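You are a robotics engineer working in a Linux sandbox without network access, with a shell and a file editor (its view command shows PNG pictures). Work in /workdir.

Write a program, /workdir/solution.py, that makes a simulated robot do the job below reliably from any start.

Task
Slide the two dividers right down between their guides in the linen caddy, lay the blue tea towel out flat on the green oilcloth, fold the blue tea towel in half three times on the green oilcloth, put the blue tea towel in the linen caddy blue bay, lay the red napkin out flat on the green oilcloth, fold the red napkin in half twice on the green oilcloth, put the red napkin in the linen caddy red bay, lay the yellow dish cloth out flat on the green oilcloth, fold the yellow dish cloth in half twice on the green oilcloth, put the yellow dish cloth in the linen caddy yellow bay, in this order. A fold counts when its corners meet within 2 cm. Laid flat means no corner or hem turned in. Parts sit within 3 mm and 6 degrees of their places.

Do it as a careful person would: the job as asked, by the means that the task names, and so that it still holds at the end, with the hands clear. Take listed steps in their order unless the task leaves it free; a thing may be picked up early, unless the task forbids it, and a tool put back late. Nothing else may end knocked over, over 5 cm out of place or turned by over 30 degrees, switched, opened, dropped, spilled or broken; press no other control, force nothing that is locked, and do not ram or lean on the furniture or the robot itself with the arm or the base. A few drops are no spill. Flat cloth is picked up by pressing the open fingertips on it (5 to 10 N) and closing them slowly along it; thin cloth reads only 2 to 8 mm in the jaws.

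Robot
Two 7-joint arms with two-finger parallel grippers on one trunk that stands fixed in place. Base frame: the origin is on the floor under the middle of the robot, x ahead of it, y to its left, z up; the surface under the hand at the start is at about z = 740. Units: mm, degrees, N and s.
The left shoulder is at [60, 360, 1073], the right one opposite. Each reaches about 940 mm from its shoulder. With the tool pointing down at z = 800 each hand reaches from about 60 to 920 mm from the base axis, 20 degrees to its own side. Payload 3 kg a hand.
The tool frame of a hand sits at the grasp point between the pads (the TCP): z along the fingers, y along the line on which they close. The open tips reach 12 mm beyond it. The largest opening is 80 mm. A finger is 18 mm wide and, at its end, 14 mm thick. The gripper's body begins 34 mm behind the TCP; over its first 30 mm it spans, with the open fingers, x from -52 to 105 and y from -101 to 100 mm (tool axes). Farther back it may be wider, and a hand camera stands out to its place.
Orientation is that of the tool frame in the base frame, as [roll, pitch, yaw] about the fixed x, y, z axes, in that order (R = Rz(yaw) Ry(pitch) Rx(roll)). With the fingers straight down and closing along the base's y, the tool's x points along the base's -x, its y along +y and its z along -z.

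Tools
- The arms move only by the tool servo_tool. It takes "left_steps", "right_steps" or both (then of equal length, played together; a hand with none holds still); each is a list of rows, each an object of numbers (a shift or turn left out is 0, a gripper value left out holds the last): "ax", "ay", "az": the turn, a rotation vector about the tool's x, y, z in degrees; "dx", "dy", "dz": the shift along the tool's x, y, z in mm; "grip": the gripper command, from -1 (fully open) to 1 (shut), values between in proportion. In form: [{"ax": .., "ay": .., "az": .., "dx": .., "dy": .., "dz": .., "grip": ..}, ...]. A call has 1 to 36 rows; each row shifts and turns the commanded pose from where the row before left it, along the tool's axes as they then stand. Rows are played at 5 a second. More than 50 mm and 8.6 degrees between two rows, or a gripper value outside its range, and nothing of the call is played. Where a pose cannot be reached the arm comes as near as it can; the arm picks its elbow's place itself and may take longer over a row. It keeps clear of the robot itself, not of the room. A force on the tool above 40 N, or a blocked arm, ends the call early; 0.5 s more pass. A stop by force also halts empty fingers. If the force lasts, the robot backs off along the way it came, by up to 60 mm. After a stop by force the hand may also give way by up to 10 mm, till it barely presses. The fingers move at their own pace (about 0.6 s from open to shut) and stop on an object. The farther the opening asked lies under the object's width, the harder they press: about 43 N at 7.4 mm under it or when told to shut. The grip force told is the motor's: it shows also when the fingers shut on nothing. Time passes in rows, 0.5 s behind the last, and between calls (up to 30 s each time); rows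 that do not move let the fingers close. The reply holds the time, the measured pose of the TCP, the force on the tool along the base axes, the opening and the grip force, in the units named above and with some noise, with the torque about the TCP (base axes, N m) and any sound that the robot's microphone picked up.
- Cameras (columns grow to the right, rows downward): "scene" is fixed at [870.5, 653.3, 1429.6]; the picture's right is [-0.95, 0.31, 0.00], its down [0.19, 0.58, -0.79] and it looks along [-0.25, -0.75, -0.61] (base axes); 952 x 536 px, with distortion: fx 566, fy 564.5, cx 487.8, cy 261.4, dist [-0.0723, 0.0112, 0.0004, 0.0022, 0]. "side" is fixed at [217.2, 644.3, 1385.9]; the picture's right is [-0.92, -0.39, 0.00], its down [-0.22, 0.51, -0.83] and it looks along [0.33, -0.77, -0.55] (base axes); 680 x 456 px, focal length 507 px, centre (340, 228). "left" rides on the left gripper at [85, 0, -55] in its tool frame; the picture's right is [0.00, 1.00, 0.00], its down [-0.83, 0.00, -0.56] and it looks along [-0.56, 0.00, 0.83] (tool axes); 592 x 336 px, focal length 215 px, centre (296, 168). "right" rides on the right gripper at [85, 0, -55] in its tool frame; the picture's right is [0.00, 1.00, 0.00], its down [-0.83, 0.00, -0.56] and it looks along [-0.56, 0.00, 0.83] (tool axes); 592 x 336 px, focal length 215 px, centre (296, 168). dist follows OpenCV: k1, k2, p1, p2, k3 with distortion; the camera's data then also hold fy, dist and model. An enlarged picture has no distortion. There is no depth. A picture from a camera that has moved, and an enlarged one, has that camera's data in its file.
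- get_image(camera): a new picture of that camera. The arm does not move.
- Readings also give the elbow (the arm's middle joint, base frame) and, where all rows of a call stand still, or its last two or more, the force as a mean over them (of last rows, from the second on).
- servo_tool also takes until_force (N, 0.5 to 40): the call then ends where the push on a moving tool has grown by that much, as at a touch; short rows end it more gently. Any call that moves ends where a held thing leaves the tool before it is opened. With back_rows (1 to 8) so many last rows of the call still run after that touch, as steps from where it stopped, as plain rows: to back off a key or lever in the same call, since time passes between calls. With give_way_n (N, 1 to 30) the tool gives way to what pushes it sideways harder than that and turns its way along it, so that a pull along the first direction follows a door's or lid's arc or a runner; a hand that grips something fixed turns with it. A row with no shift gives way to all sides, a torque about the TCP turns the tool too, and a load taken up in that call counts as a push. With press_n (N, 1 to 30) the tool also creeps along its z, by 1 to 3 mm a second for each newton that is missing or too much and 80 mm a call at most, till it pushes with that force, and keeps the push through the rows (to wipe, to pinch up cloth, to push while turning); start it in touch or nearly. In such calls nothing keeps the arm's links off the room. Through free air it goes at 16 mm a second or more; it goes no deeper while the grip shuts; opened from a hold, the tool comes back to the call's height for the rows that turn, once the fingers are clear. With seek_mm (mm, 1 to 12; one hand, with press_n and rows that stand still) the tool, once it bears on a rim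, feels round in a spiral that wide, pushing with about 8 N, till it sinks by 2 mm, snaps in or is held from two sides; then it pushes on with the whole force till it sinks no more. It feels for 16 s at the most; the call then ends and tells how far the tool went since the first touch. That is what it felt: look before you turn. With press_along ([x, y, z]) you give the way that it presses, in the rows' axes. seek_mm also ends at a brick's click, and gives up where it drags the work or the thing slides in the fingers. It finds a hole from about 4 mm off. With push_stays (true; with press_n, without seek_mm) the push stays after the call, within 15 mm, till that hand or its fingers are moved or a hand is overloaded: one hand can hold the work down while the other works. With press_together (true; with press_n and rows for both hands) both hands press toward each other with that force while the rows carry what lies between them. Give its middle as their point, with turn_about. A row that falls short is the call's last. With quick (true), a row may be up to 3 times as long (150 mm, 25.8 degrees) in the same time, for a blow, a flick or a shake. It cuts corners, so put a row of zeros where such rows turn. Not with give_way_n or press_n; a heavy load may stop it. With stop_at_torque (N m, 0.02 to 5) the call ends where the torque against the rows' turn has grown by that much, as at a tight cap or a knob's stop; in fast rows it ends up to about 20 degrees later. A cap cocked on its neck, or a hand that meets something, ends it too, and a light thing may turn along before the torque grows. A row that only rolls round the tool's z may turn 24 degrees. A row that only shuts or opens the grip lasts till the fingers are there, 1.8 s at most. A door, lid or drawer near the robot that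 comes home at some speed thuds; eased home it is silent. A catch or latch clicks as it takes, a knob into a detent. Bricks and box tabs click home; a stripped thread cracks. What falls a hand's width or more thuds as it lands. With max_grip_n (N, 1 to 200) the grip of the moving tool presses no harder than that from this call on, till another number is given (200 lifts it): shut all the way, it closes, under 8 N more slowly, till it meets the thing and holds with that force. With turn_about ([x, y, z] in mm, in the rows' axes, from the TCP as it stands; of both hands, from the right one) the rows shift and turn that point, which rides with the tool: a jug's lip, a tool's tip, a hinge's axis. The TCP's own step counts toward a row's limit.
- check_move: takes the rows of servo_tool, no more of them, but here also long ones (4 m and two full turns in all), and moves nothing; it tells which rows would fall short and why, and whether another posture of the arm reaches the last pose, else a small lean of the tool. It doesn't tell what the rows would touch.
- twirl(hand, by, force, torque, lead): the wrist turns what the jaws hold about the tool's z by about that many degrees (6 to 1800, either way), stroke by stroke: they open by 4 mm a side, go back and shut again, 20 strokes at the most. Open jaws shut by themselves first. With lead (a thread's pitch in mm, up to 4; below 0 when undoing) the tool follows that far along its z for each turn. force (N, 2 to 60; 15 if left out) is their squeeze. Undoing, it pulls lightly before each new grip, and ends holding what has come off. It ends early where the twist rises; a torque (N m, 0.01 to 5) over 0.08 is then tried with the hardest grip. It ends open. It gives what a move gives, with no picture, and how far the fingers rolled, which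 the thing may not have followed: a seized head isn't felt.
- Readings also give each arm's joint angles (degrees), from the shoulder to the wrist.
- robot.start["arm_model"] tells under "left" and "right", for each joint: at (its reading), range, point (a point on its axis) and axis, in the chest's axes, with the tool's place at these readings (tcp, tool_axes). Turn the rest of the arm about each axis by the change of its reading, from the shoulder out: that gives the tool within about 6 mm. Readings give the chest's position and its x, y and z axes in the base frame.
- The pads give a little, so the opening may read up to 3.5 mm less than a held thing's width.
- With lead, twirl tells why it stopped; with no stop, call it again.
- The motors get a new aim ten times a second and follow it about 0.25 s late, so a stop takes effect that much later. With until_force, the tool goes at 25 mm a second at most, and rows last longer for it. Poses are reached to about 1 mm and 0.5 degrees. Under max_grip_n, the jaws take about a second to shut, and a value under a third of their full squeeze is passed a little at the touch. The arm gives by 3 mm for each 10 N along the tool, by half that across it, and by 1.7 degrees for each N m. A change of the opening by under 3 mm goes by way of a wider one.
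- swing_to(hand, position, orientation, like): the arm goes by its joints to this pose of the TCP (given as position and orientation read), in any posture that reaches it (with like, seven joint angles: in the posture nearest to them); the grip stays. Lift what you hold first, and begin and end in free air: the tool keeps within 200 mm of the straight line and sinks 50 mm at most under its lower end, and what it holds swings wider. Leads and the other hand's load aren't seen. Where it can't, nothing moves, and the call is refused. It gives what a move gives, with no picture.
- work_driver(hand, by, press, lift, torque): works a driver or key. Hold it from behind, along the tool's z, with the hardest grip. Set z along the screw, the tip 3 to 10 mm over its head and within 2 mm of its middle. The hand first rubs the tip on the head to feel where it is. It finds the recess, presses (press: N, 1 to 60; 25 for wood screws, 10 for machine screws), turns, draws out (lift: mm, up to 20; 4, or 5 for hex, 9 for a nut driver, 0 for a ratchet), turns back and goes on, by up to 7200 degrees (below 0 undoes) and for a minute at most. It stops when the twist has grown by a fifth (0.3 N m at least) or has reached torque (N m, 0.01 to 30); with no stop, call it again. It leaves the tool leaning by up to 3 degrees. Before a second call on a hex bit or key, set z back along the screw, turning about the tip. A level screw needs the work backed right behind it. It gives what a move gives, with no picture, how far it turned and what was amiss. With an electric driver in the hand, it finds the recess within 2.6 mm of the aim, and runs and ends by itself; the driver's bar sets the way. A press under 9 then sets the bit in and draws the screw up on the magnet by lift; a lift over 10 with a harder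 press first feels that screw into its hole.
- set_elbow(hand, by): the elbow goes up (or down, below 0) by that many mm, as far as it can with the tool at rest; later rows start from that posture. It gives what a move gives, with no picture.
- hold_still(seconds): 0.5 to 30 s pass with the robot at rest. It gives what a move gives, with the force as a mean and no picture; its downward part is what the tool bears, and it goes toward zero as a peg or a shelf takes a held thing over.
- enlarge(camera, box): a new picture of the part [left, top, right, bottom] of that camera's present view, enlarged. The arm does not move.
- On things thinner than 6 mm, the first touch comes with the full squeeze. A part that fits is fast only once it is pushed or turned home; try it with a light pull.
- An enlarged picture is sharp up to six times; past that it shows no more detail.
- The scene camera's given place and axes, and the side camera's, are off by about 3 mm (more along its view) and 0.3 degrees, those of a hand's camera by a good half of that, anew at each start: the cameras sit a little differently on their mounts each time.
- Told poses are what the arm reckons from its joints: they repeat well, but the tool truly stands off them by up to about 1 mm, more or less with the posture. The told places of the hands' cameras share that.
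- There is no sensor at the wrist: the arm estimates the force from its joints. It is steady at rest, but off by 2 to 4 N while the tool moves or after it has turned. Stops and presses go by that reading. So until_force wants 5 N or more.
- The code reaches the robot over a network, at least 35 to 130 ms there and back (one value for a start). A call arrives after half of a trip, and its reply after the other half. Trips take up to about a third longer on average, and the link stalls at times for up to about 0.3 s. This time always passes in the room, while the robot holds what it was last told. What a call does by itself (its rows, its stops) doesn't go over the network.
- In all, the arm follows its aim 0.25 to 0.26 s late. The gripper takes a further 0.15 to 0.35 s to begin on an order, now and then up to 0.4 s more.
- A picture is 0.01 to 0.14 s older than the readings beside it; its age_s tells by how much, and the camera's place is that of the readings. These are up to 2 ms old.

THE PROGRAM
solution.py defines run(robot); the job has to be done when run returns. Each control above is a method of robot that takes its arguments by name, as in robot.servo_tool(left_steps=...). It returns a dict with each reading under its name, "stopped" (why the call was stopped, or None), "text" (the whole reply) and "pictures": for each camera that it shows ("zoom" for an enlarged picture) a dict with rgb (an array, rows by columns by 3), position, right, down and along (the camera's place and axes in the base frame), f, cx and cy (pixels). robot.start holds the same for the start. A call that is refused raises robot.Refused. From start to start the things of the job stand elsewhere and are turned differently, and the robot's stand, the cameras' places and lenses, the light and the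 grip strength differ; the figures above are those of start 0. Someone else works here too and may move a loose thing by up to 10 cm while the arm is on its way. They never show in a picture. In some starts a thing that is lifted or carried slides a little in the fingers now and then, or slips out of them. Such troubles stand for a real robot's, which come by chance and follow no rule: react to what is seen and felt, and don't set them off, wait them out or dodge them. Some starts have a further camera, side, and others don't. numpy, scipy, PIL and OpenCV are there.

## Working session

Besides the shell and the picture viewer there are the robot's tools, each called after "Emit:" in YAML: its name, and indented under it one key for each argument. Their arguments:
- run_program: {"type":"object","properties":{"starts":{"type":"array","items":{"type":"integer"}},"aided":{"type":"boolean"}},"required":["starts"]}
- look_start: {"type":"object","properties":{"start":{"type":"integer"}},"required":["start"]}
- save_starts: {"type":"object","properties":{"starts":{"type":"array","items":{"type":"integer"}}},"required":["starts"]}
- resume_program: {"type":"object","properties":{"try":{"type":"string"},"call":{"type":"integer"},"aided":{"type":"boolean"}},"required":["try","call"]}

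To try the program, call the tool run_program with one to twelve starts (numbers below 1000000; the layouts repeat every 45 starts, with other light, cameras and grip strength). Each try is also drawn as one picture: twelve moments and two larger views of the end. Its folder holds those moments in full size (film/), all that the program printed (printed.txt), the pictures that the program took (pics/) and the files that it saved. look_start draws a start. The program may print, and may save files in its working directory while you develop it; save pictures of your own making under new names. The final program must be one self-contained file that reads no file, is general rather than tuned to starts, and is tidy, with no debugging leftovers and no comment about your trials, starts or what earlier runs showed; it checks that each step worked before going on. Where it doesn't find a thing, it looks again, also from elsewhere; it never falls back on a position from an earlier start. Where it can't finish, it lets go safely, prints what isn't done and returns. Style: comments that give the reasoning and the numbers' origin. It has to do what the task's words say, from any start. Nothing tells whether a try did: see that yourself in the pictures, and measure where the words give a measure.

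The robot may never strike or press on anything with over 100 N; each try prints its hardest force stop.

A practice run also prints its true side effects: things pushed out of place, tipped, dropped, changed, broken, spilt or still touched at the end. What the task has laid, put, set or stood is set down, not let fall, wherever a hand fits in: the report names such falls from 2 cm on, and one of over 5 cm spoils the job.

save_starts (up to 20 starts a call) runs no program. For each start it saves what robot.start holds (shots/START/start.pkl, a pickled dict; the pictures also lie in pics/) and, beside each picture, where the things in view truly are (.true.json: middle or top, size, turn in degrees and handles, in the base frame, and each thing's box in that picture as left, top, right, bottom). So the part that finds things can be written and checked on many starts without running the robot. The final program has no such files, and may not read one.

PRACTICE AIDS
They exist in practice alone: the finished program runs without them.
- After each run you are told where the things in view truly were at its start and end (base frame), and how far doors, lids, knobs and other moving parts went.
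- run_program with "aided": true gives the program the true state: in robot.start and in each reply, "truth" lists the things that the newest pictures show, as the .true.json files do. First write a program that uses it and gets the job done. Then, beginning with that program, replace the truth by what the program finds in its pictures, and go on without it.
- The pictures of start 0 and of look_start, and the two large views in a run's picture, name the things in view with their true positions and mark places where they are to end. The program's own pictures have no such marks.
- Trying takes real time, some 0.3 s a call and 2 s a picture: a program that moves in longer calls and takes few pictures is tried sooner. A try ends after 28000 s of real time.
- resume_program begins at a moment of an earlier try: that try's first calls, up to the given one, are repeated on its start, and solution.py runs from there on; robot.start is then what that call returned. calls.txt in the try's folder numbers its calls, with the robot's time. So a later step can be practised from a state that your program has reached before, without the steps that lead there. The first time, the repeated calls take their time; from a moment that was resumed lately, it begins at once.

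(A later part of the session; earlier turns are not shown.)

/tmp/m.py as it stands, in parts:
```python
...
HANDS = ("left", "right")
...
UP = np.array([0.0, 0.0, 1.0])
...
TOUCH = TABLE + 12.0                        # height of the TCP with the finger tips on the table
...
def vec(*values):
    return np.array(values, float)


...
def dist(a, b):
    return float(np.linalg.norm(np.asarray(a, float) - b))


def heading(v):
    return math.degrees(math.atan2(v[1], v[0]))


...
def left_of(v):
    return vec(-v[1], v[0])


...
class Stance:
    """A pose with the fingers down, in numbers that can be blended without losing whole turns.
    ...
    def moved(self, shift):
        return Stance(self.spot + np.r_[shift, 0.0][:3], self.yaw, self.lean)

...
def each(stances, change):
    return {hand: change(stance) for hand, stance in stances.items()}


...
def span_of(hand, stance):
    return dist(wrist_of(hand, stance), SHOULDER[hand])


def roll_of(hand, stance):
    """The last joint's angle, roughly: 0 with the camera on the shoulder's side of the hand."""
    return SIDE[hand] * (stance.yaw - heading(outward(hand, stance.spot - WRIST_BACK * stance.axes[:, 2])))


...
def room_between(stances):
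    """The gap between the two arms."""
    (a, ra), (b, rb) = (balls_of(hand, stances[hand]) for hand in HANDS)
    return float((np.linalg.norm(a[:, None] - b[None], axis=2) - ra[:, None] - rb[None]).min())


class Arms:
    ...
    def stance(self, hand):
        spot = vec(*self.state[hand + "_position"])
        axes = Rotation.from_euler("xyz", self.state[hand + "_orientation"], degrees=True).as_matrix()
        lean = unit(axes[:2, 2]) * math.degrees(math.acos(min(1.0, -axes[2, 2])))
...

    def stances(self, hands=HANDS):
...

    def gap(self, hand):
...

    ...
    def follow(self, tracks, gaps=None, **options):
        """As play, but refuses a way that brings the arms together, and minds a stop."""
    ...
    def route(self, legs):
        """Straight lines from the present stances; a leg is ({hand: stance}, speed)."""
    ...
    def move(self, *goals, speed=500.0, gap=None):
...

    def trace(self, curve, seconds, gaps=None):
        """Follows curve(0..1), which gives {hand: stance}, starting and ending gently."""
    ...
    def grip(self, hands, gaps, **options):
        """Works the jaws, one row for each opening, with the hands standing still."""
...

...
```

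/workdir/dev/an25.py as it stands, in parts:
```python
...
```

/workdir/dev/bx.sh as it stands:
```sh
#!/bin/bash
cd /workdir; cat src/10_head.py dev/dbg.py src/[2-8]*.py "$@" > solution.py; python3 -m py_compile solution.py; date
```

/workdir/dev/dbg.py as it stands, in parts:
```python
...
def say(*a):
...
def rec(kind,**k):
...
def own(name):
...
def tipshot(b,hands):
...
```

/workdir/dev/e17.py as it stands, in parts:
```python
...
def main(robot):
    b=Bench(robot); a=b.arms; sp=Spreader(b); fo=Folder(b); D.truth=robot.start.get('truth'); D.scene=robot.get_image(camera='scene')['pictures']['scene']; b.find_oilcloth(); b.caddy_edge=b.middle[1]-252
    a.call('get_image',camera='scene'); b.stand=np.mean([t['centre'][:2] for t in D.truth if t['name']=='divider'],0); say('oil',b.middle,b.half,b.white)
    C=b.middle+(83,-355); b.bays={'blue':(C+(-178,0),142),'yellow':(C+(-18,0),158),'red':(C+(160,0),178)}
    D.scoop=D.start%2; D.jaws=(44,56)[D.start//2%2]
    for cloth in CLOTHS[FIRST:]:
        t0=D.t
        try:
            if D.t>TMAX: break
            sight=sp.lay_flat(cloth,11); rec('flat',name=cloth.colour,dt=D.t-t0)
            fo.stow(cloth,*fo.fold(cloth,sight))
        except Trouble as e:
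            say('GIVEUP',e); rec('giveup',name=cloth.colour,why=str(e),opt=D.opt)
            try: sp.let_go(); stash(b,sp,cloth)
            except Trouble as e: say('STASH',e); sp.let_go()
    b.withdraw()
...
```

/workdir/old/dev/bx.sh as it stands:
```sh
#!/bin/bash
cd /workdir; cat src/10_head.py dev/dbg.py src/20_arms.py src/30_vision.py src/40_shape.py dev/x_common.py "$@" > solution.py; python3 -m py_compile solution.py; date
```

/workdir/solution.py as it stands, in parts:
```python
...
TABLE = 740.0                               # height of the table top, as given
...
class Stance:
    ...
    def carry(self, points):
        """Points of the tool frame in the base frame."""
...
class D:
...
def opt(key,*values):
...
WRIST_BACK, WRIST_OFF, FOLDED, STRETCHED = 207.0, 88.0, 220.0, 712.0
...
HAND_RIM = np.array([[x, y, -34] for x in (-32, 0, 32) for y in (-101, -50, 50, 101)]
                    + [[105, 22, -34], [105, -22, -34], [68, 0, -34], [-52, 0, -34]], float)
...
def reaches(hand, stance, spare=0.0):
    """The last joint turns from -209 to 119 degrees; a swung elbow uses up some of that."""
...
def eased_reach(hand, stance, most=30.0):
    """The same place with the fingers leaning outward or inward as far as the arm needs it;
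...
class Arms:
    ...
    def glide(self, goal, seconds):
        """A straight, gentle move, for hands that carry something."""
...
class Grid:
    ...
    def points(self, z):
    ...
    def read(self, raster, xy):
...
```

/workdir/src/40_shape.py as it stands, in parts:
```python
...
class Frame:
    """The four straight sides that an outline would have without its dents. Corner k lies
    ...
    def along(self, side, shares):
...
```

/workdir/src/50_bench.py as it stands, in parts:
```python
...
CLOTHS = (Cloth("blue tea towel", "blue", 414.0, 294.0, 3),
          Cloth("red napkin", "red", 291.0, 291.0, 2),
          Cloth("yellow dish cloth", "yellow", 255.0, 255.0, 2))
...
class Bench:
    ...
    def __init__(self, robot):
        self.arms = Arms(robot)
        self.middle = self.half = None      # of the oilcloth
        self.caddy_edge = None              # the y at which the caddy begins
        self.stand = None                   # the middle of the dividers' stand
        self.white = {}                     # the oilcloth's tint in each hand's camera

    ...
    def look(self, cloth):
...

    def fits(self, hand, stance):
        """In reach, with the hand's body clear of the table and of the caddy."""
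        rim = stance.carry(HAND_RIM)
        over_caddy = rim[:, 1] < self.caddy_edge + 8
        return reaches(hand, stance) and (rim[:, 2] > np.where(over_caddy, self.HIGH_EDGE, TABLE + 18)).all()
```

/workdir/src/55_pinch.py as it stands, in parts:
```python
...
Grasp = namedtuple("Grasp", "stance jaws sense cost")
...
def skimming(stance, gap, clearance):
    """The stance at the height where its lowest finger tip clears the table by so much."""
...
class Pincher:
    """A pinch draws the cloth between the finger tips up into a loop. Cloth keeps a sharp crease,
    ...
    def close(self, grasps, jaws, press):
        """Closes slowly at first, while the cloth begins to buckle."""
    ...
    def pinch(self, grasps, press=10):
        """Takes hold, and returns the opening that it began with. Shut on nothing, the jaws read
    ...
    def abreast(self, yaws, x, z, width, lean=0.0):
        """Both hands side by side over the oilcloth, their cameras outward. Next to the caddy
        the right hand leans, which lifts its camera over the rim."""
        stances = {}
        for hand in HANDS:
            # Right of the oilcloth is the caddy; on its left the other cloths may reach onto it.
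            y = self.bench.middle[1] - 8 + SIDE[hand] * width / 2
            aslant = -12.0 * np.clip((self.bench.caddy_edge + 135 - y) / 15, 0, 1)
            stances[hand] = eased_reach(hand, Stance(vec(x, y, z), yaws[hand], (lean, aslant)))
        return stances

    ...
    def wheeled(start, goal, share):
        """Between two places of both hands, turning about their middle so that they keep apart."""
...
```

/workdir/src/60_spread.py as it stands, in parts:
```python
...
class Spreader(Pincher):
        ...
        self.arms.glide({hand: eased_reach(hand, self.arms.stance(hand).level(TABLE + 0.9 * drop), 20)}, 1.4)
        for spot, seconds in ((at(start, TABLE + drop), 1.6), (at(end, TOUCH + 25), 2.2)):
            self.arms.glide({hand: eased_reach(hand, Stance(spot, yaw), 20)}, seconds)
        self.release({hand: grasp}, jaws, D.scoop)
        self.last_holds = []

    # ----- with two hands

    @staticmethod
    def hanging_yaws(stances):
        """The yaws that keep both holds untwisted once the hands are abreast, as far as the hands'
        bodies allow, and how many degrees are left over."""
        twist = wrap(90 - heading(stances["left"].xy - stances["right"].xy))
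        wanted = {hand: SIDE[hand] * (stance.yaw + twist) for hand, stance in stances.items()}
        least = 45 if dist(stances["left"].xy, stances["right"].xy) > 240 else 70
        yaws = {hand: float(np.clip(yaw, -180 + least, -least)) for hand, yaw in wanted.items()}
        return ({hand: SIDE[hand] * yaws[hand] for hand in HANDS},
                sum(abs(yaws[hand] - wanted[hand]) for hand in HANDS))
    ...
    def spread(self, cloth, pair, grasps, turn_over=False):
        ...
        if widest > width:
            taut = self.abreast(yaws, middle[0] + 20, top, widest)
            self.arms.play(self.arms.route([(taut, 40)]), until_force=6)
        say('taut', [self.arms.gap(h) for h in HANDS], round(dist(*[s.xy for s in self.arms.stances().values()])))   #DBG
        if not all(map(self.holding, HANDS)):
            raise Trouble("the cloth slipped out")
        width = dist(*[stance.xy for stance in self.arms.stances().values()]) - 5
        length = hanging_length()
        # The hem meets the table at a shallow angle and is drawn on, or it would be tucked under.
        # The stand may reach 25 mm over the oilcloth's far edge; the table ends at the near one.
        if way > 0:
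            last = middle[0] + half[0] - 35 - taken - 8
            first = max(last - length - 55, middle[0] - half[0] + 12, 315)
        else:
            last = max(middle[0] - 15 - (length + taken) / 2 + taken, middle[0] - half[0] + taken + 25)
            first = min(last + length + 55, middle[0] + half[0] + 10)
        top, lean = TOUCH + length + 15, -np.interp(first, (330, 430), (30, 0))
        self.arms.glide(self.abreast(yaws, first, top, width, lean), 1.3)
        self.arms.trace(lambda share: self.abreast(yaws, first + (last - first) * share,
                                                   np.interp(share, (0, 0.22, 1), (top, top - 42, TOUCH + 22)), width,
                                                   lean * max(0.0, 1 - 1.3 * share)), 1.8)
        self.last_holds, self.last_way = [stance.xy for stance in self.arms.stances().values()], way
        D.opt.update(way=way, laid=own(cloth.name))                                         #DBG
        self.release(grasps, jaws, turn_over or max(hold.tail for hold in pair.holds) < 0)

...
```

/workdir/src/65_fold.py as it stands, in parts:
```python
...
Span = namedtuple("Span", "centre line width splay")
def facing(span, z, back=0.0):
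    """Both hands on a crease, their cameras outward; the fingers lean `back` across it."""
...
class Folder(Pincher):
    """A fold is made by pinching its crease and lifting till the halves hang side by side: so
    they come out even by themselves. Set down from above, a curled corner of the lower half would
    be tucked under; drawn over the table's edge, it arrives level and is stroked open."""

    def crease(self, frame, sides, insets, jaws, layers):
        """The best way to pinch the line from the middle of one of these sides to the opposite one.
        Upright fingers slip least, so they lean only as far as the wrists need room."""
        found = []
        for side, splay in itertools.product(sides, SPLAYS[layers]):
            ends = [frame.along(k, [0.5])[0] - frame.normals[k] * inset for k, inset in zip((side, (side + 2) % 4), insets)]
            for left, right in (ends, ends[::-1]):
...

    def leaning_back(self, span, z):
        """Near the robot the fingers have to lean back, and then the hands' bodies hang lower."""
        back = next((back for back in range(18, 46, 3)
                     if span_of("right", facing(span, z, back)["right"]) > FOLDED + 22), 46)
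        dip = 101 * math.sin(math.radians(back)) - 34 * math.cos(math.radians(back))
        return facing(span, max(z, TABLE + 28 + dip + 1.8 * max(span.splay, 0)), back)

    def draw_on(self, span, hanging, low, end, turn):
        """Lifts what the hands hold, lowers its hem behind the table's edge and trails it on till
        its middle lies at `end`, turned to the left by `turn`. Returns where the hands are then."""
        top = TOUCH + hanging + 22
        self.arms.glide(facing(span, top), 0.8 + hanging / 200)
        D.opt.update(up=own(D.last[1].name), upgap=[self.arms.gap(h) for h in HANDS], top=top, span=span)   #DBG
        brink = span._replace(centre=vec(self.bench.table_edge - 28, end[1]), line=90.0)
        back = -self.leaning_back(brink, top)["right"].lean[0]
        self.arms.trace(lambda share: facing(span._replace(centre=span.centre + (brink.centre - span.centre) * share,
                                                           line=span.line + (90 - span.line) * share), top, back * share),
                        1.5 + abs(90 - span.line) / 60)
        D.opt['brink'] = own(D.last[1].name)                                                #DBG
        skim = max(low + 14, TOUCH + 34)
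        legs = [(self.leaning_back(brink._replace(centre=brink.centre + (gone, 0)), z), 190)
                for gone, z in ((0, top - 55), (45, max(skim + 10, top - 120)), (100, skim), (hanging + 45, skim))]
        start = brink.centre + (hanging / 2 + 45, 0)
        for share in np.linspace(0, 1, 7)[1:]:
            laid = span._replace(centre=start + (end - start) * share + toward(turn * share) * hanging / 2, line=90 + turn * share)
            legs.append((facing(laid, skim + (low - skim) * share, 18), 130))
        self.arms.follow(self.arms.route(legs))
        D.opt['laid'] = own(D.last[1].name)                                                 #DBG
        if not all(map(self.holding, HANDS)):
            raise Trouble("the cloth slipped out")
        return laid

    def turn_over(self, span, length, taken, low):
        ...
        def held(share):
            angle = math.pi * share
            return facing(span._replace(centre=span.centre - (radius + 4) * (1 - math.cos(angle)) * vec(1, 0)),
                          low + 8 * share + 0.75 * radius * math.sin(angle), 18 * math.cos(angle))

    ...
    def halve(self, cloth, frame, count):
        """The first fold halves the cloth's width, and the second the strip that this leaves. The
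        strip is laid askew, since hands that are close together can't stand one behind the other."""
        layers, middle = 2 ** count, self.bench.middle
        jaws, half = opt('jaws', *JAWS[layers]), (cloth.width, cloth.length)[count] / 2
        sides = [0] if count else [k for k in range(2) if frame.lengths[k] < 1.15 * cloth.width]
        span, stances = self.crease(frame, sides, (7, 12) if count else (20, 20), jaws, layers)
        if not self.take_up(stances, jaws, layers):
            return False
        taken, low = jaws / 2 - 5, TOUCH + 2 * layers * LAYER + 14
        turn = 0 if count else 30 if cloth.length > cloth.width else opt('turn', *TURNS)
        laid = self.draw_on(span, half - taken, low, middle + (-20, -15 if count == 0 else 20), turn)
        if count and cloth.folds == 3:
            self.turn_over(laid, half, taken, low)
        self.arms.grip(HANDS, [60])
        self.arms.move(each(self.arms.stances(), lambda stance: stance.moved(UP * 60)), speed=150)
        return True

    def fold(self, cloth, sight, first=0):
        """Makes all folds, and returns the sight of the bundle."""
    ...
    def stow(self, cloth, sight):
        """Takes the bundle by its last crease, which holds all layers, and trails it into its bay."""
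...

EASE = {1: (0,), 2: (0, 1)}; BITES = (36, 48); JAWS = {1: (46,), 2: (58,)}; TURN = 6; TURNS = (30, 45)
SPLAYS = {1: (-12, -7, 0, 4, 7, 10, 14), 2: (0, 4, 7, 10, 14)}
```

Emit:
resume_program:
  try: "009_start3"
  call: 32
  aided: true

```text
start 3: the program ran to its end; ended at 137 s after 49 calls; force stops 0; side effects: none; picture: runs/032_start3/film.png
truly, at the start (base frame, mm): divider middle [853.0, -146.0, 769.0], turned 83.0 degrees; divider middle [902.0, -152.0, 769.0], turned 83.0 degrees; blue tea towel middle [644.0, -101.0, 758.0], its own corners [[604.0, -214.0, 742.0], [602.0, -99.0, 741.0], [692.0, -20.0, 741.0], [787.0, -167.0, 742.0]], 27% lying open; green oilcloth top [571.0, -90.0, 740.0], turned 90.0 degrees; linen caddy blue bay top [476.0, -445.0, 746.0], turned 90.0 degrees; red napkin middle [509.0, 199.0, 759.0], its own corners [[517.0, 115.0, 741.0], [598.0, 196.0, 768.0], [541.0, 328.0, 752.0], [432.0, 155.0, 741.0]], 28% lying open; linen caddy red bay top [814.0, -445.0, 746.0], turned 90.0 degrees; yellow dish cloth middle [739.0, 265.0, 754.0], its own corners [[854.0, 272.0, 753.0], [804.0, 287.0, 741.0], [624.0, 312.0, 741.0], [703.0, 159.0, 742.0]], 37% lying open; linen caddy yellow bay top [636.0, -445.0, 746.0], turned 90.0 degrees; linen caddy middle [654.0, -445.0, 762.0], turned -90.0 degrees; green baguette pizza middle [566.0, 461.0, 761.0], turned 88.0 degrees; serving board middle [566.0, 495.0, 746.0], turned 90.0 degrees; red baguette pizza middle [566.0, 529.0, 761.0], turned 93.0 degrees; divider stand middle [877.0, -149.0, 750.0], turned 83.0 degrees
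truly, at the end (base frame, mm): divider middle [852.0, -146.0, 769.0], turned 83.0 degrees; divider middle [902.0, -152.0, 769.0], turned 83.0 degrees; blue tea towel middle [482.0, -451.0, 754.0], its own corners [[423.0, -513.0, 749.0], [423.0, -516.0, 751.0], [434.0, -523.0, 755.0], [450.0, -509.0, 747.0]], 14% lying open; green oilcloth top [571.0, -90.0, 740.0], turned 90.0 degrees; linen caddy blue bay top [476.0, -445.0, 746.0], turned 90.0 degrees; red napkin middle [510.0, 198.0, 756.0], its own corners [[547.0, 93.0, 745.0], [598.0, 197.0, 769.0], [541.0, 328.0, 753.0], [432.0, 155.0, 741.0]], 30% lying open; linen caddy red bay top [814.0, -445.0, 746.0], turned 90.0 degrees; yellow dish cloth middle [739.0, 265.0, 754.0], its own corners [[854.0, 272.0, 753.0], [804.0, 287.0, 741.0], [624.0, 312.0, 741.0], [703.0, 159.0, 742.0]], 37% lying open; linen caddy yellow bay top [636.0, -445.0, 746.0], turned 90.0 degrees; linen caddy middle [654.0, -445.0, 762.0], turned -90.0 degrees; green baguette pizza middle [566.0, 461.0, 761.0], turned 88.0 degrees; serving board middle [566.0, 495.0, 746.0], turned 90.0 degrees; red baguette pizza middle [566.0, 529.0, 761.0], turned 93.0 degrees
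```

```bash
cd /workdir; grep -v "bear\|elbow" runs/032_start3/log.txt | cut -c1-220; python3 dev/an25.py 032; rm view/a.png; python3 dev/looks.py 032 500 '[ftsb]' 3
```

```text
[2 t=0 r=1] look 1 0.96 own [[718,-295,756],[727,113,743],[436,101,741],[441,-302,744]] open 0.96 top 756.0
[7 t=63 r=26] pinch 46 ['l z3.2 g2.7', 'r z2.8 g2.7']
[15 t=77 r=63] look 2 0.50 own [[595,-319,741],[390,41,750],[395,37,750],[597,-318,745]] open 0.51 top 750.0
[17 t=77 r=64] fold 1 [2, 6, 408, 408, 414, 414] 0.51
[22 t=94 r=98] pinch 58 ['l z3.2 g4.3', 'r z4.1 g8.2']
[32 t=113 r=148] look 5 0.13 own [[455,-149,743],[456,-147,749],[471,-153,750],[471,-159,741]] open 0.14 top 771.0
[34 t=113 r=149] fold 2 [2, 6, 16, 16, 19, 19] 0.54
[39 t=123 r=168] pinch 50 ['r z7.2 g11.7']
[49 t=137 r=207] stow [2, 6, 16, 16, 19, 19] [3, 13, 15, 21, 27, 28]
fold 17 [2, 6, 408, 408, 414, 414] {'jaws': 46, 'ease': 0, 'gaps': [2.7, 2.7], 'upgap': [2.7, 2.7]} [90,369,-12]
  before [[718,-295,756],[727,113,743],[436,101,741],[441,-302,744]]
   shut [[697,-299,756],[712,112,742],[460,108,741],[463,-305,744]]
   up [[605,-299,760],[603,112,755],[573,109,755],[587,-299,756]]
   brink [[345,-311,764],[337,99,758],[308,98,763],[326,-309,761]]
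   laid [[595,-319,741],[390,41,750],[395,37,750],[597,-318,745]]
  after [[595,-319,741],[390,41,750],[395,37,750],[597,-318,745]] [412,146,414,145]
fold 34 [2, 6, 16, 16, 19, 19] {'jaws': 58, 'ease': 0, 'gaps': [4.3, 8.2], 'upgap': [4.3, 4.7]} [30,126,10]
  before [[595,-319,741],[390,41,750],[395,37,750],[597,-318,745]]
   shut [[587,-297,741],[405,22,750],[410,18,750],[588,-295,746]]
   up [[492,-143,741],[484,-127,746],[470,-125,765],[479,-148,763]]
   brink [[316,-142,746],[300,-141,753],[296,-157,774],[319,-156,768]]
   laid [[450,-150,743],[453,-146,754],[469,-155,754],[466,-160,741]]
   turned [[455,-149,743],[457,-146,752],[471,-153,753],[471,-159,741]]
  after [[455,-149,743],[456,-147,749],[471,-153,750],[471,-159,741]] [147,113,152,107]
stow 49 [3, 13, 15, 21, 27, 28] {'bite': 40, 'gaps': [11.7], 'upgap': 8.2, 'hand': [525.0, -76.9, 888.8]} 
  before [[455,-149,743],[456,-147,749],[471,-153,750],[471,-159,741]]
   shut [[452,-150,742],[454,-147,750],[469,-152,751],[471,-159,741]]
   up [[548,-131,775],[540,-138,780],[531,-149,794],[557,-147,787]]
   laid [[423,-513,749],[423,-516,751],[435,-523,756],[450,-509,747]]
  after [[423,-513,749],[423,-516,751],[434,-523,755],[450,-509,747]] 0
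```

View /workdir/view/a.png

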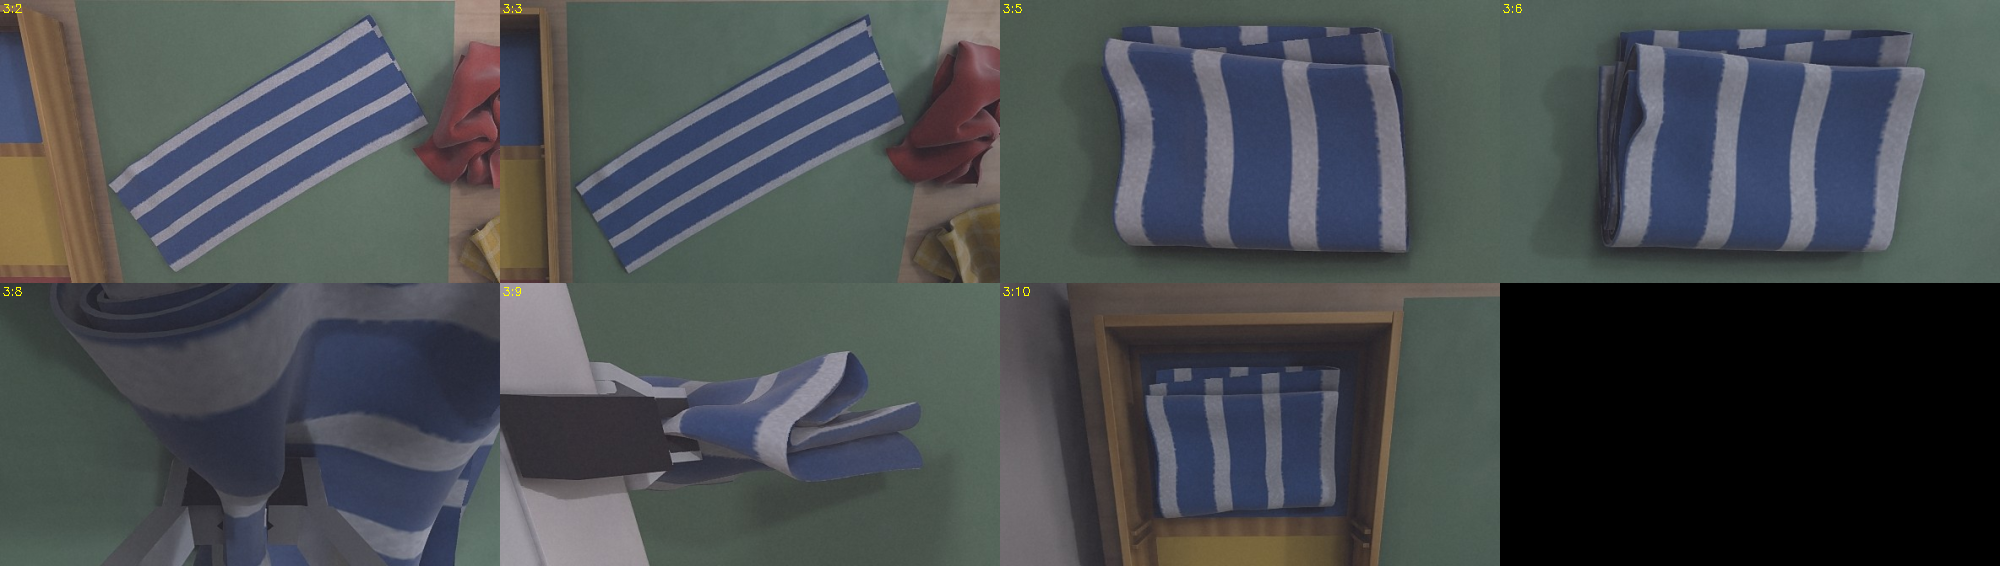

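```bash
cd /workdir
grep -v "elbow" runs/032_start3/log.txt | cut -c1-120 | grep bear; python3 - <<'E'
import json
for l in open('/workdir/runs/032_start3/rec.jsonl'):
    r=json.loads(l)
    if r['kind']=='fold': print(r['c0'],r['opt']['span'],r['c1'])
E
```

```text
[6 t=55 r=9] bear 1 ['z3.1 f12.3', 'z2.7 f10.3']
[21 t=85 r=73] bear 1 ['z3.4 f11.7', 'z3.9 f9.3']
[38 t=120 r=157] bear 1 ['z3.7 f10.9']
[[723.580612529925, -293.82898317924634], [724.6596668479068, 121.15799171615531], [437.3332006749913, 104.70659523692206], [438.30070407029, -298.22914630046336]] [[581.3859560209426, -91.53322340426601], 89.76592748059784, 368.9995191219301, -12] [[716.5082853452275, -246.3133929395916], [511.1171667962505, 111.25304773671238], [384.89685457490094, 38.71173388691044], [591.4613921698705, -319.58510504441745]]
[[716.5082853452275, -246.3133929395916], [511.1171667962505, 111.25304773671238], [384.89685457490094, 38.71173388691044], [591.4613921698705, -319.58510504441745]] [[553.1590091775913, -102.72998659031124], 30.156573310057226, 126.2556387761724, 10] [[562.276520597486, -152.79099568333547], [567.68846599698, -5.810912355639707], [454.72960040050515, -9.00490739494224], [455.095520555736, -160.9110127815991]]
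```

```bash
cd /workdir; cat > /tmp/x.py <<'E'
def trial(b,a,fo,cloth,F,off,jaws,inset=12):
    u=-left_of(F.normals[0]); l,r=[F.along(k,[0.5])[0]-F.normals[k]*i+u*off for k,i in zip((0,2),(7,inset))]
    span=Span((l+r)/2,heading(l-r),dist(l,r),14); st=each(facing(span,TOUCH),lambda x:skimming(x,jaws,4)); g=each(st,lambda x:Grasp(x,jaws,0,0))
    a.follow(a.route([(each(st,lambda s:s.moved(UP*r)),v) for r,v in ((50,300),(4,100))]),jaws); c0=own(cloth.name); fo.close(g,jaws,10); out=[]
    def note(t): out.append(f"{t} {a.gap('left'):.1f}/{a.gap('right'):.1f}")
    note('shut'); d=(own(cloth.name)-c0)[:,:2]@u; tipshot(b,['right'])
    J=lambda:[h for h in HANDS if a.gap(h)>5.6]
    if J(): a.follow({h:[a.stance(h).moved(UP*3)]*4 for h in HANDS}); note('up3')
    if J(): a.grip(J(),[16,16,0,0]); note('re')
    if J():
        a.follow({h:[Stance(a.stance(h).spot+UP*2,a.stance(h).yaw,a.stance(h).lean+u*q) for q in (7,14,7,0,-7,-14,-7,0)] for h in J()}); note('rock')
    if J(): a.grip(J(),[0]*4,press_n=15); note('press')
    say('TRIAL',off,jaws,d,' '.join(out))
    a.grip(HANDS,np.linspace(8,jaws,5),press_n=6); a.move(each(a.stances(),lambda s:s.moved(UP*50)),speed=250)
def body(b,a,sp,fo):
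    c=CLOTHS[0]; F=Frame(b.look(c).ring)
    l,r=F.along(0,[0.5])[0],F.along(2,[0.5])[0]; wide=facing(Span((l+r)/2,heading(l-r),200,14),900); start=a.stances(); a.trace(lambda s:fo.wheeled(start,wide,s),1.6)
    for off,jaws in ((0,79),(-93,79),(96,79),(-150,66),(45,66),(-48,58),(148,58)):
        try: trial(b,a,fo,c,F,off,jaws)
        except Trouble as e: say('T',e); a.grip(HANDS,[60]); a.move(each(a.stances(),lambda s:s.moved(UP*50)))
E
dev/bx.sh dev/e18.py /tmp/x.py
```

```text
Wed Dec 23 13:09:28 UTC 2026
```

Emit:
resume_program:
  try: "032_start3"
  call: 49
  aided: true

```text
start 3: the program ran to its end; ended at 192 s after 48 calls; force stops 0; side effects: none; picture: runs/033_start3/film.png
truly, at the start (base frame, mm): divider middle [853.0, -146.0, 769.0], turned 83.0 degrees; divider middle [902.0, -152.0, 769.0], turned 83.0 degrees; blue tea towel middle [644.0, -101.0, 758.0], its own corners [[604.0, -214.0, 742.0], [602.0, -99.0, 741.0], [692.0, -20.0, 741.0], [787.0, -167.0, 742.0]], 27% lying open; green oilcloth top [571.0, -90.0, 740.0], turned 90.0 degrees; linen caddy blue bay top [476.0, -445.0, 746.0], turned 90.0 degrees; red napkin middle [509.0, 199.0, 759.0], its own corners [[517.0, 115.0, 741.0], [598.0, 196.0, 768.0], [541.0, 328.0, 752.0], [432.0, 155.0, 741.0]], 28% lying open; linen caddy red bay top [814.0, -445.0, 746.0], turned 90.0 degrees; yellow dish cloth middle [739.0, 265.0, 754.0], its own corners [[854.0, 272.0, 753.0], [804.0, 287.0, 741.0], [624.0, 312.0, 741.0], [703.0, 159.0, 742.0]], 37% lying open; linen caddy yellow bay top [636.0, -445.0, 746.0], turned 90.0 degrees; linen caddy middle [654.0, -445.0, 762.0], turned -90.0 degrees; green baguette pizza middle [566.0, 461.0, 761.0], turned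 88.0 degrees; serving board middle [566.0, 495.0, 746.0], turned 90.0 degrees; red baguette pizza middle [566.0, 529.0, 761.0], turned 93.0 degrees; divider stand middle [877.0, -149.0, 750.0], turned 83.0 degrees
truly, at the end (base frame, mm): divider middle [852.0, -146.0, 769.0], turned 83.0 degrees; divider middle [902.0, -152.0, 769.0], turned 83.0 degrees; blue tea towel middle [543.0, -89.0, 744.0], its own corners [[554.0, -282.0, 741.0], [412.0, 63.0, 746.0], [412.0, 54.0, 747.0], [558.0, -282.0, 745.0]], 45% lying open; green oilcloth top [571.0, -90.0, 740.0], turned 90.0 degrees; linen caddy blue bay top [476.0, -445.0, 746.0], turned 90.0 degrees; red napkin middle [510.0, 198.0, 756.0], its own corners [[547.0, 93.0, 744.0], [598.0, 197.0, 769.0], [541.0, 328.0, 753.0], [432.0, 155.0, 741.0]], 30% lying open; linen caddy red bay top [814.0, -445.0, 746.0], turned 90.0 degrees; yellow dish cloth middle [739.0, 265.0, 754.0], its own corners [[854.0, 272.0, 753.0], [804.0, 287.0, 741.0], [624.0, 312.0, 741.0], [703.0, 159.0, 742.0]], 37% lying open; linen caddy yellow bay top [636.0, -445.0, 746.0], turned 90.0 degrees; divider stand middle [877.0, -149.0, 750.0], turned 83.0 degrees; linen caddy middle [654.0, -445.0, 762.0], turned -90.0 degrees
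```

```bash
cd /workdir; grep -v "bear\|elbow\|pinch" runs/033_start3/log.txt | cut -c1-220; rm view/a.png; python3 dev/looks.py 033 500 't' 3
```

```text
[2 t=0 r=59] look 1 0.50 own [[595,-319,741],[390,41,750],[395,37,750],[597,-318,745]] open 0.51 top 750.0
[11 t=98 r=125] TRIAL 0 79 [-31.2  30.8  31.2 -30.7] shut 3.5/12.1 up3 3.5/11.7 re 3.5/11.3 rock 3.5/11.3 press 3.5/11.3
[17 t=116 r=178] TRIAL -93 79 [-32.6  20.5  22.9 -32.1] shut 5.5/4.3
[20 t=122 r=191] SHORT {'right': (array([ 546.5, -217.8,  761.3]), 30.115399021719046, array([12.1,  7. ]), array([ 546.5, -217. ,  776. ]), [3.5, 27.6, 9.0, 141.3, -13.3, -1.7, -5.6]), 'left': (array([ 655.7, -154.4,  7
[20 t=122 r=191] T an arm fell short
[27 t=138 r=239] TRIAL -150 66 [  0.  -22.9 -25.4   0. ] shut 5.1/0.0
[36 t=162 r=300] TRIAL 45 66 [-21.    0.    0.  -22.8] shut 7.0/8.6 up3 5.9/6.6 re 3.5/3.5
[43 t=183 r=369] TRIAL -48 58 [-12.4  18.   19.7  -9.7] shut 5.5/5.1
[46 t=188 r=380] SHORT {'right': (array([ 572.6, -262.8,  761.3]), 30.11539902171907, array([12.1,  7. ]), array([ 548.4, -220.8,  806.7]), [-2.3, 22.7, 14.1, 142.6, -15.1, 2.3, -5.0]), 'left': (array([ 681.7, -199.5,  7
[46 t=188 r=380] T an arm fell short
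```

View /workdir/view/a.png

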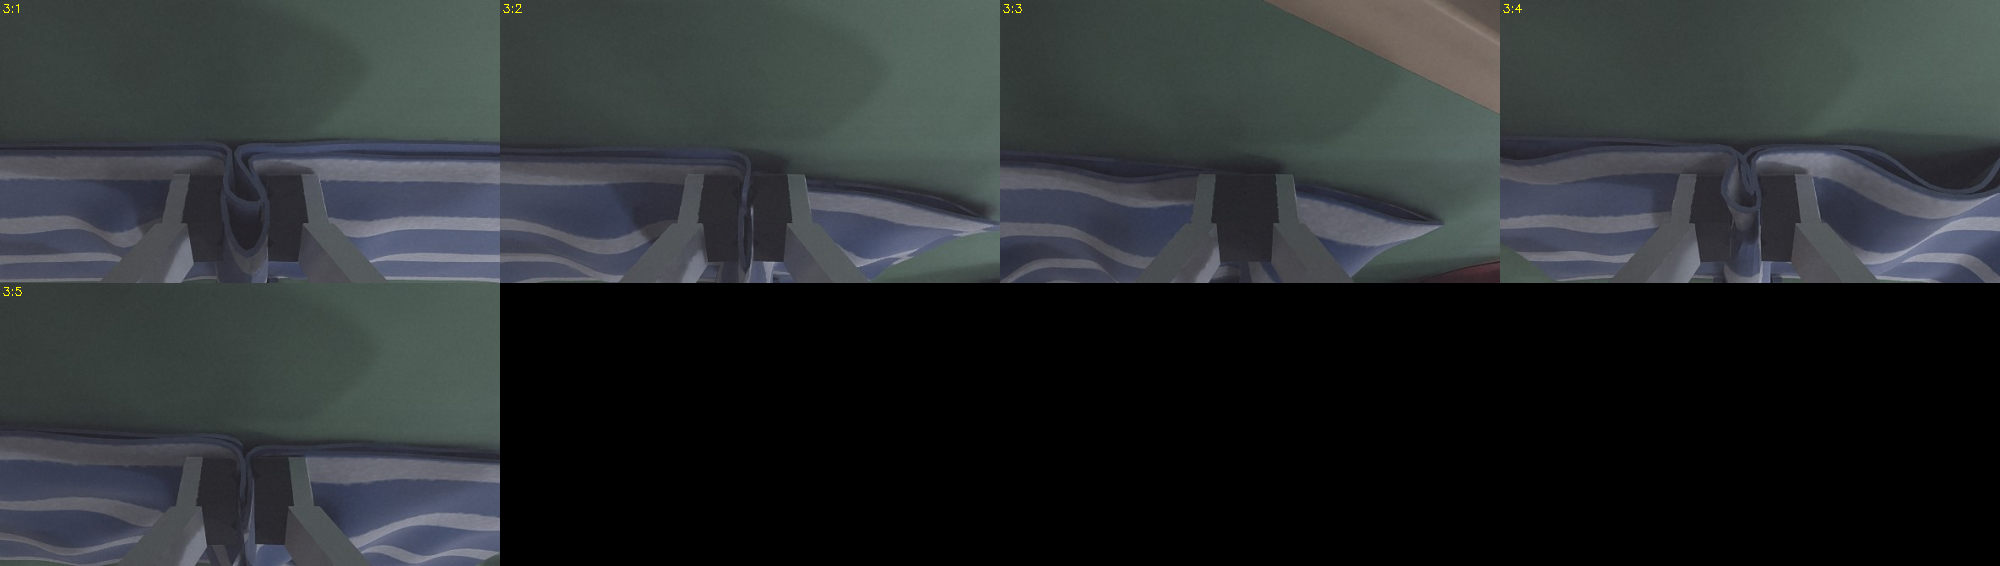

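```bash
cd /workdir; grep SHORT runs/033_start3/log.txt | cut -c1-420; grep -i "short\|clear\|itself" runs/033_start3/calls.txt | head -3; cat src/10_head.py src/20_arms.py src/65_fold.py | sed '/^class Folder/,$d' > /tmp/m.py; cat >> /tmp/m.py <<'E'
for c in ((601,-186),(627,-231),(553,-103),(507,-22)):
    st=facing(Span(vec(*c),30,126,14),761); print(c,room_between(st),[ (span_of(h,st[h]),roll_of(h,st[h])) for h in HANDS])
E
python3 /tmp/m.py; ls runs/033_start3/film
```

```text
[20 t=122 r=191] SHORT {'right': (array([ 546.5, -217.8,  761.3]), 30.115399021719046, array([12.1,  7. ]), array([ 546.5, -217. ,  776. ]), [3.5, 27.6, 9.0, 141.3, -13.3, -1.7, -5.6]), 'left': (array([ 655.7, -154.4,  761.3]), -149.88460097828096, array([-12.1,  -7. ]), array([ 653.9, -152.7,  784.8]), [32.4, 85.4, 23.9, 21.9, -11.1, 79.3, -111.8])}
[46 t=188 r=380] SHORT {'right': (array([ 572.6, -262.8,  761.3]), 30.11539902171907, array([12.1,  7. ]), array([ 548.4, -220.8,  806.7]), [-2.3, 22.7, 14.1, 142.6, -15.1, 2.3, -5.0]), 'left': (array([ 681.7, -199.5,  761.3]), -149.88460097828093, array([-12.1,  -7. ]), array([ 655. , -154.4,  806.2]), [29.8, 80.2, 26.9, 29.7, -14.0, 77.8, -110.2])}
(601, -186) 29.583476485050042 [(724.5819389442248, -112.54551025580011), (395.3618882786153, -15.152084818565458)]
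(627, -231) 31.025299609355756 [(772.3823874630193, -111.20811170204732), (410.3253407385455, -21.218497267622794)]
(553, -103) 26.578272590320026 [(637.8878169467888, -115.4784497802813), (381.3487165756778, -3.096567776286463)]
(507, -22) 23.15326957260767 [(556.5142662150474, -119.15203245425525), (386.27103065342845, 8.879685305930877)]
00_48s.png
01_54s.png
02_72s.png
03_77s.png
04_90s.png
05_97s.png
06_116s.png
07_123s.png
08_146s.png
09_157s.png
10_183s.png
11_192s.png
```

```bash
cd /workdir; python3 - <<'E'
p='/workdir/src/55_pinch.py'; s=open(p).read()
s=s.replace('''    @staticmethod
    def wheeled(''','''    def leaning_back(self, place, least):
        """Near the robot the fingers have to lean back, and the hands' bodies then hang lower.
        place(degrees) gives the stances; they are raised as far as the table and the caddy ask."""
        back = next((back for back in range(least, 46, 3) if span_of("right", place(back)["right"]) > FOLDED + 22), 46)
        rim = np.vstack([stance.carry(HAND_RIM) for stance in place(back).values()])
        rise = max(0.0, (self.bench.floor_under(rim) - rim[:, 2]).max())
        return each(place(back), lambda stance: stance.moved(UP * rise))

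    def over_edge(self, place, top, skim, hanging, least):
        """The legs that lower a hanging hem behind the table's near edge and draw it over that:
        set down from above, a curled corner would be tucked under, but so it arrives level and is
        stroked open. place(x, z, degrees) gives the stances."""
        return [(self.leaning_back(lambda back: place(self.bench.table_edge + x, z, back), least), 220)
                for x, z in ((-28, top), (-28, top - 55), (20, max(skim + 10, top - 130)),
                             (max(70, hanging / 2), skim), (hanging + 17, skim))]

    @staticmethod
    def wheeled(''')
s=s.replace('''            stances[hand] = eased_reach(hand, Stance(vec(x, y, z), yaws[hand], (lean, aslant)))''','''            stances[hand] = Stance(vec(x, y, z), yaws[hand], (lean, aslant))
            if span_of(hand, stances[hand]) > STRETCHED - 12:
                stances[hand] = eased_reach(hand, stances[hand])''')
open(p,'w').write(s)
p='/workdir/src/50_bench.py'; s=open(p).read()
s=s[:s.index('    def fits(')]+'''    def floor_under(self, points):
        """How low the body of a hand may come at these points."""
        over_caddy = (points[:, 1] < self.caddy_edge + 8) & (points[:, 0] > self.table_edge + 20)
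        return np.where(over_caddy, self.HIGH_EDGE, TABLE + 18)

    def fits(self, hand, stance):
        """In reach, with the hand's body clear of the table and of the caddy."""
        rim = stance.carry(HAND_RIM)
        return reaches(hand, stance) and (rim[:, 2] > self.floor_under(rim)).all()

'''
s=s.replace("        self.caddy_edge = None ","        self.table_edge = None              # the x at which the table begins\n        self.caddy_edge = None ")
open(p,'w').write(s)
p='/workdir/src/60_spread.py'; s=open(p).read()
a=s.index("        # The hem meets the table at a shallow"); b=s.index("        self.last_holds, self.last_way")
s=s[:a]+'''        top = TOUCH + length + 15
        if way > 0:
            # The stand may reach 25 mm over the oilcloth's far edge.
            last = middle[0] + min(half[0] - 43 - taken, (length - taken) / 2 + 5)
            legs = self.over_edge(lambda x, z, back: self.abreast(yaws, x, z, width, -back), top + 20, TOUCH + 36, min(length, 270), 0)
            self.arms.glide(legs[0][0], 1.6)
            self.arms.follow(self.arms.route(legs[1:] + [(self.abreast(yaws, last, TOUCH + 22, width), 150)]))
        else:
            # With no edge to draw it over, the hem meets the table at a shallow angle and is drawn on.
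            last = max(middle[0] - 15 - (length + taken) / 2 + taken, middle[0] - half[0] + taken + 25)
            first = min(last + length + 55, middle[0] + half[0] + 10)
            self.arms.glide(self.abreast(yaws, first, top, width), 1.3)
            self.arms.trace(lambda share: self.leaning_back(lambda back: self.abreast(
                yaws, first + (last - first) * share, np.interp(share, (0, 0.22, 1), (top, top - 42, TOUCH + 22)), width, -back), 0), 1.8)
'''+s[b:]
open(p,'w').write(s)
p='/workdir/src/65_fold.py'; s=open(p).read()
a=s.index("    def leaning_back("); b=s.index("    def draw_on(")
s=s[:a]+s[b:]
a=s.index("        brink = span._replace("); b=s.index("        for share in np.linspace(0, 1, 7)")
s=s[:a]+'''        skim = max(low + 14, TOUCH + 34)
        legs = self.over_edge(lambda x, z, back: facing(span._replace(centre=vec(x, end[1]), line=90.0), z, back), top, skim, hanging, 18)
        brink, back = vec(self.bench.table_edge - 28, end[1]), -legs.pop(0)[0]["right"].lean[0]
        self.arms.trace(lambda share: facing(span._replace(centre=span.centre + (brink - span.centre) * share,
                                                           line=span.line + (90 - span.line) * share), top, back * share),
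                        1.5 + abs(90 - span.line) / 60)
        D.opt['brink'] = own(D.last[1].name)                                                #DBG
        start = brink + (hanging / 2 + 45, 0)
'''+s[b:]
s=s.replace("(radius + 4) * (1","(radius + 8) * (1").replace("JAWS = {1: (46,), 2: (58,)}","JAWS = {1: (46,), 2: (58, 76)}").replace("BITES = (36, 48)","BITES = (32, 42)")
s=s.replace('''they come out even by themselves. Set down from above, a curled corner of the lower half would
    be tucked under; drawn over the table's edge, it arrives level and is stroked open."""''','''they come out even by themselves."""''')
s=s.replace("(20, 20), jaws","(17, 17), jaws")
open(p,'w').write(s)
p='/workdir/dev/e17.py'; s=open(p).read()
s=s.replace("b.caddy_edge=b.middle[1]-252","b.caddy_edge=b.middle[1]-252; b.table_edge=b.middle[0]-215").replace("fo.stow(cloth,*fo.fold(cloth,sight))","fo.stow(cloth,fo.fold(cloth,sight))")
open(p,'w').write(s)
E
dev/bx.sh dev/e17.py; cat dev/fake.py; cat > /tmp/t.py <<'E'
src=open('/workdir/solution.py').read(); exec(src)
b=Bench.__new__(Bench); b.arms=None; P=Pincher(b)
for O in [(471,-90),(521,-140),(571,-40)]:
    b.middle=vec(*O); b.half=vec(200,235); b.caddy_edge=O[1]-252; b.table_edge=O[0]-215
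    for w,L in ((390,240),(230,200),(410,330)):
      for yw in (45,90,135):
        yaws={'left':-yw,'right':yw}
        legs=P.over_edge(lambda x,z,back:P.abreast(yaws,x,z,w,-back),TOUCH+L+35,TOUCH+36,min(L,270),0)
        print(O,w,yw,[(int(l['right'].spot[0]),int(l['right'].spot[2]),int(-l['right'].lean[0]),int(span_of('right',l['right'])),int(span_of('left',l['left'])),int(room_between(l))) for l,_ in legs])
E
python3 /tmp/t.py | cut -c1-200 | awk 'NR%3==2'
```

```text
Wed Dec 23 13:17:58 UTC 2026
"""Smoke test of solution.py against a fake robot that moves as told and draws stored plans on the table."""
import sys,os,pickle,json,glob,numpy as np,cv2,shutil
from scipy.spatial.transform import Rotation as Ro
sys.path.insert(0,'/workdir'); d=f'/tmp/fk_start{sys.argv[1]}'; shutil.rmtree(d,ignore_errors=True); os.makedirs(d); os.chdir(d)
import solution as S
class Robot:
    class Refused(Exception): pass
    def __init__(s,n,looks):
        s.start=pickle.load(open(f'/workdir/shots/{n}/start.pkl','rb')); s.st={k:v for k,v in s.start.items() if k!='pictures'}
        s.truth=sum([json.load(open(f))['things'] for f in glob.glob(f'/workdir/shots/{n}/pics/*.true.json')],[]); s.start['truth']=s.truth; s.looks=looks; s.k=0
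        o=[t for t in s.truth if t['name']=='green oilcloth'][0]; s.O=np.array(o.get('centre',o.get('top'))[:2]); s.a=S.Arms(s); s.a.state=s.st
    def reply(s):
        s.st['time_s']+=2; return dict(s.st,stopped=None,truth=s.truth,text='')
    def servo_tool(s,**k):
        for h in ('left','right'):
            for r in k.get(h+'_steps',[]):
                R=Ro.from_euler('xyz',s.st[h+'_orientation'],degrees=True); d=np.array([r.get('dx',0),r.get('dy',0),r['dz']]); t=np.array([r.get('ax',0),r.get('ay',0),r.get('az',0)])
                m=3 if k.get('quick') else 1; assert np.linalg.norm(d)<=50*m and np.linalg.norm(t)<=8.6*m,(d,t); assert not(k.get('quick') and k.get('press_n'))
                s.st[h+'_position']=list(s.st[h+'_position']+R.apply(d)); s.st[h+'_orientation']=list((R*Ro.from_rotvec(t,degrees=True)).as_euler('xyz',degrees=True))
                s.st[h+'_joint angles']=[0]*6+[S.roll_of(h,s.a.stance(h))]
                if 'grip' in r:
                    assert -1<=r['grip']<=1; g=max(2,40*(1-r['grip'])); s.k+=h=='left' and g>75>s.st[h+'_finger_gap']; s.st[h+'_finger_gap']=g
        return s.reply()
    def swing_to(s,**k): return s.reply()
    def hold_still(s,**k): return s.reply()
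    def get_image(s,camera): return dict(pictures={camera:s.start['pictures'][camera]},truth=s.truth)
    def enlarge(s,camera,box):
        d=pickle.load(open(s.looks[s.k%len(s.looks)],'rb')); plan=cv2.imdecode(d['plans'][-(camera=='right')],1); c=S.hand_camera(s.a.stance(camera))
        z=min(592/(box[2]-box[0]),336/(box[3]-box[1])); f=215*z; cx=296+(296-(box[0]+box[2])/2)*z; cy=168+(168-(box[1]+box[3])/2)*z
        v,u=np.indices((336,592))+0.5; r=np.stack([(u-cx)/f,(v-cy)/f,u*0+1],-1)@c.axes; p=c.position+r*((741-c.position[2])/r[...,2:])
        m=(p[...,1::-1]-(d['origin']-d['O']+s.O)[::-1]).astype(np.float32); rgb=cv2.remap(plan,m,None,1,borderValue=(130,105,90))
        return dict(pictures={'zoom':dict(rgb=rgb,position=c.position,right=c.axes[0],down=c.axes[1],along=c.axes[2],f=f,cx=cx,cy=cy)},truth=s.truth)
n=int(sys.argv[1]); S.run(Robot(n,sorted(glob.glob(f'/workdir/runs/{sys.argv[3]}/look*.pkl'))[1:]))
print(''.join(l[:170].rstrip()+'\n' for l in open('log.txt').readlines()[-int(sys.argv[2]):]))
(471, -90) 390 90 [(228, 1027, 18, 249, 313, 199), (228, 972, 30, 248, 314, 198), (276, 897, 24, 244, 317, 199), (376, 788, 0, 258, 332, 200), (513, 788, 0, 386, 442, 200)]
(471, -90) 230 90 [(228, 987, 18, 242, 350, 67), (228, 932, 27, 242, 353, 66), (276, 857, 21, 250, 363, 67), (356, 788, 0, 261, 373, 67), (473, 788, 0, 364, 455, 67)]
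(471, -90) 410 90 [(228, 1117, 0, 275, 330, 219), (228, 1062, 6, 242, 303, 219), (276, 987, 15, 245, 311, 218), (391, 788, 0, 269, 337, 219), (543, 788, 0, 412, 463, 217)]
(521, -140) 390 90 [(278, 1027, 12, 251, 361, 192), (278, 972, 21, 248, 360, 190), (326, 897, 15, 244, 363, 191), (426, 788, 0, 293, 401, 196), (563, 788, 0, 426, 510, 190)]
(521, -140) 230 90 [(278, 987, 15, 250, 410, 67), (278, 932, 21, 246, 409, 67), (326, 857, 12, 243, 412, 67), (406, 788, 0, 286, 442, 67), (523, 788, 0, 396, 525, 67)]
(521, -140) 410 90 [(278, 1117, 0, 283, 379, 207), (278, 1062, 3, 246, 352, 208), (326, 987, 9, 251, 361, 204), (441, 788, 0, 306, 406, 209), (593, 788, 0, 454, 530, 204)]
(571, -40) 390 90 [(328, 1027, 0, 278, 301, 200), (328, 972, 0, 250, 275, 200), (376, 897, 0, 268, 294, 200), (476, 788, 0, 365, 387, 200), (613, 788, 0, 493, 510, 197)]
(571, -40) 230 90 [(328, 987, 0, 284, 331, 67), (328, 932, 0, 264, 316, 67), (376, 857, 0, 293, 343, 67), (456, 788, 0, 370, 412, 67), (573, 788, 0, 474, 508, 67)]
(571, -40) 410 90 [(328, 1117, 0, 335, 352, 219), (328, 1062, 0, 296, 316, 219), (376, 987, 0, 289, 312, 219), (491, 788, 0, 376, 396, 219), (643, 788, 0, 519, 535, 211)]
```

```bash
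cd /workdir; python3 - <<'E'
p='/workdir/src/55_pinch.py'; s=open(p).read()
s=s.replace('''        back = next((back for back in range(least, 46, 3) if span_of("right", place(back)["right"]) > FOLDED + 22), 46)''','''        spare = np.interp(place(0)["right"].spot[2], (TOUCH + 40, TOUCH + 150), (10, 60))
        back = next((back for back in range(least, 44, 3) if span_of("right", place(back)["right"]) > FOLDED + spare), 44)''')
open(p,'w').write(s)
E
dev/bx.sh dev/e17.py; python3 dev/fake.py 9 6 025_start3; python3 dev/fake.py 4 4 020_start5
```

```text
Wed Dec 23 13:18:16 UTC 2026
[438 t=646 r=12] TROUBLE the yellow dish cloth was not found
[450 t=658 r=13] TROUBLE the yellow dish cloth was not found
[462 t=670 r=13] TROUBLE the yellow dish cloth was not found
[474 t=682 r=14] TROUBLE the yellow dish cloth was not found
[486 t=694 r=14] TROUBLE the yellow dish cloth was not found
[487 t=696 r=14] GIVEUP the yellow dish cloth could not be laid flat

[599 t=896 r=15] GIVEUP a fold of the yellow dish cloth came out uneven
[603 t=900 r=15] look 28 0.97 own [[757,233,749],[696,262,741],[529,198,741],[681,102,742]] open 0.37 top 793.0
[609 t=912 r=15] bear 3 ['z12.0 f0.0']
[610 t=914 r=15] pinch 80 ['r z12.0 g2']
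```

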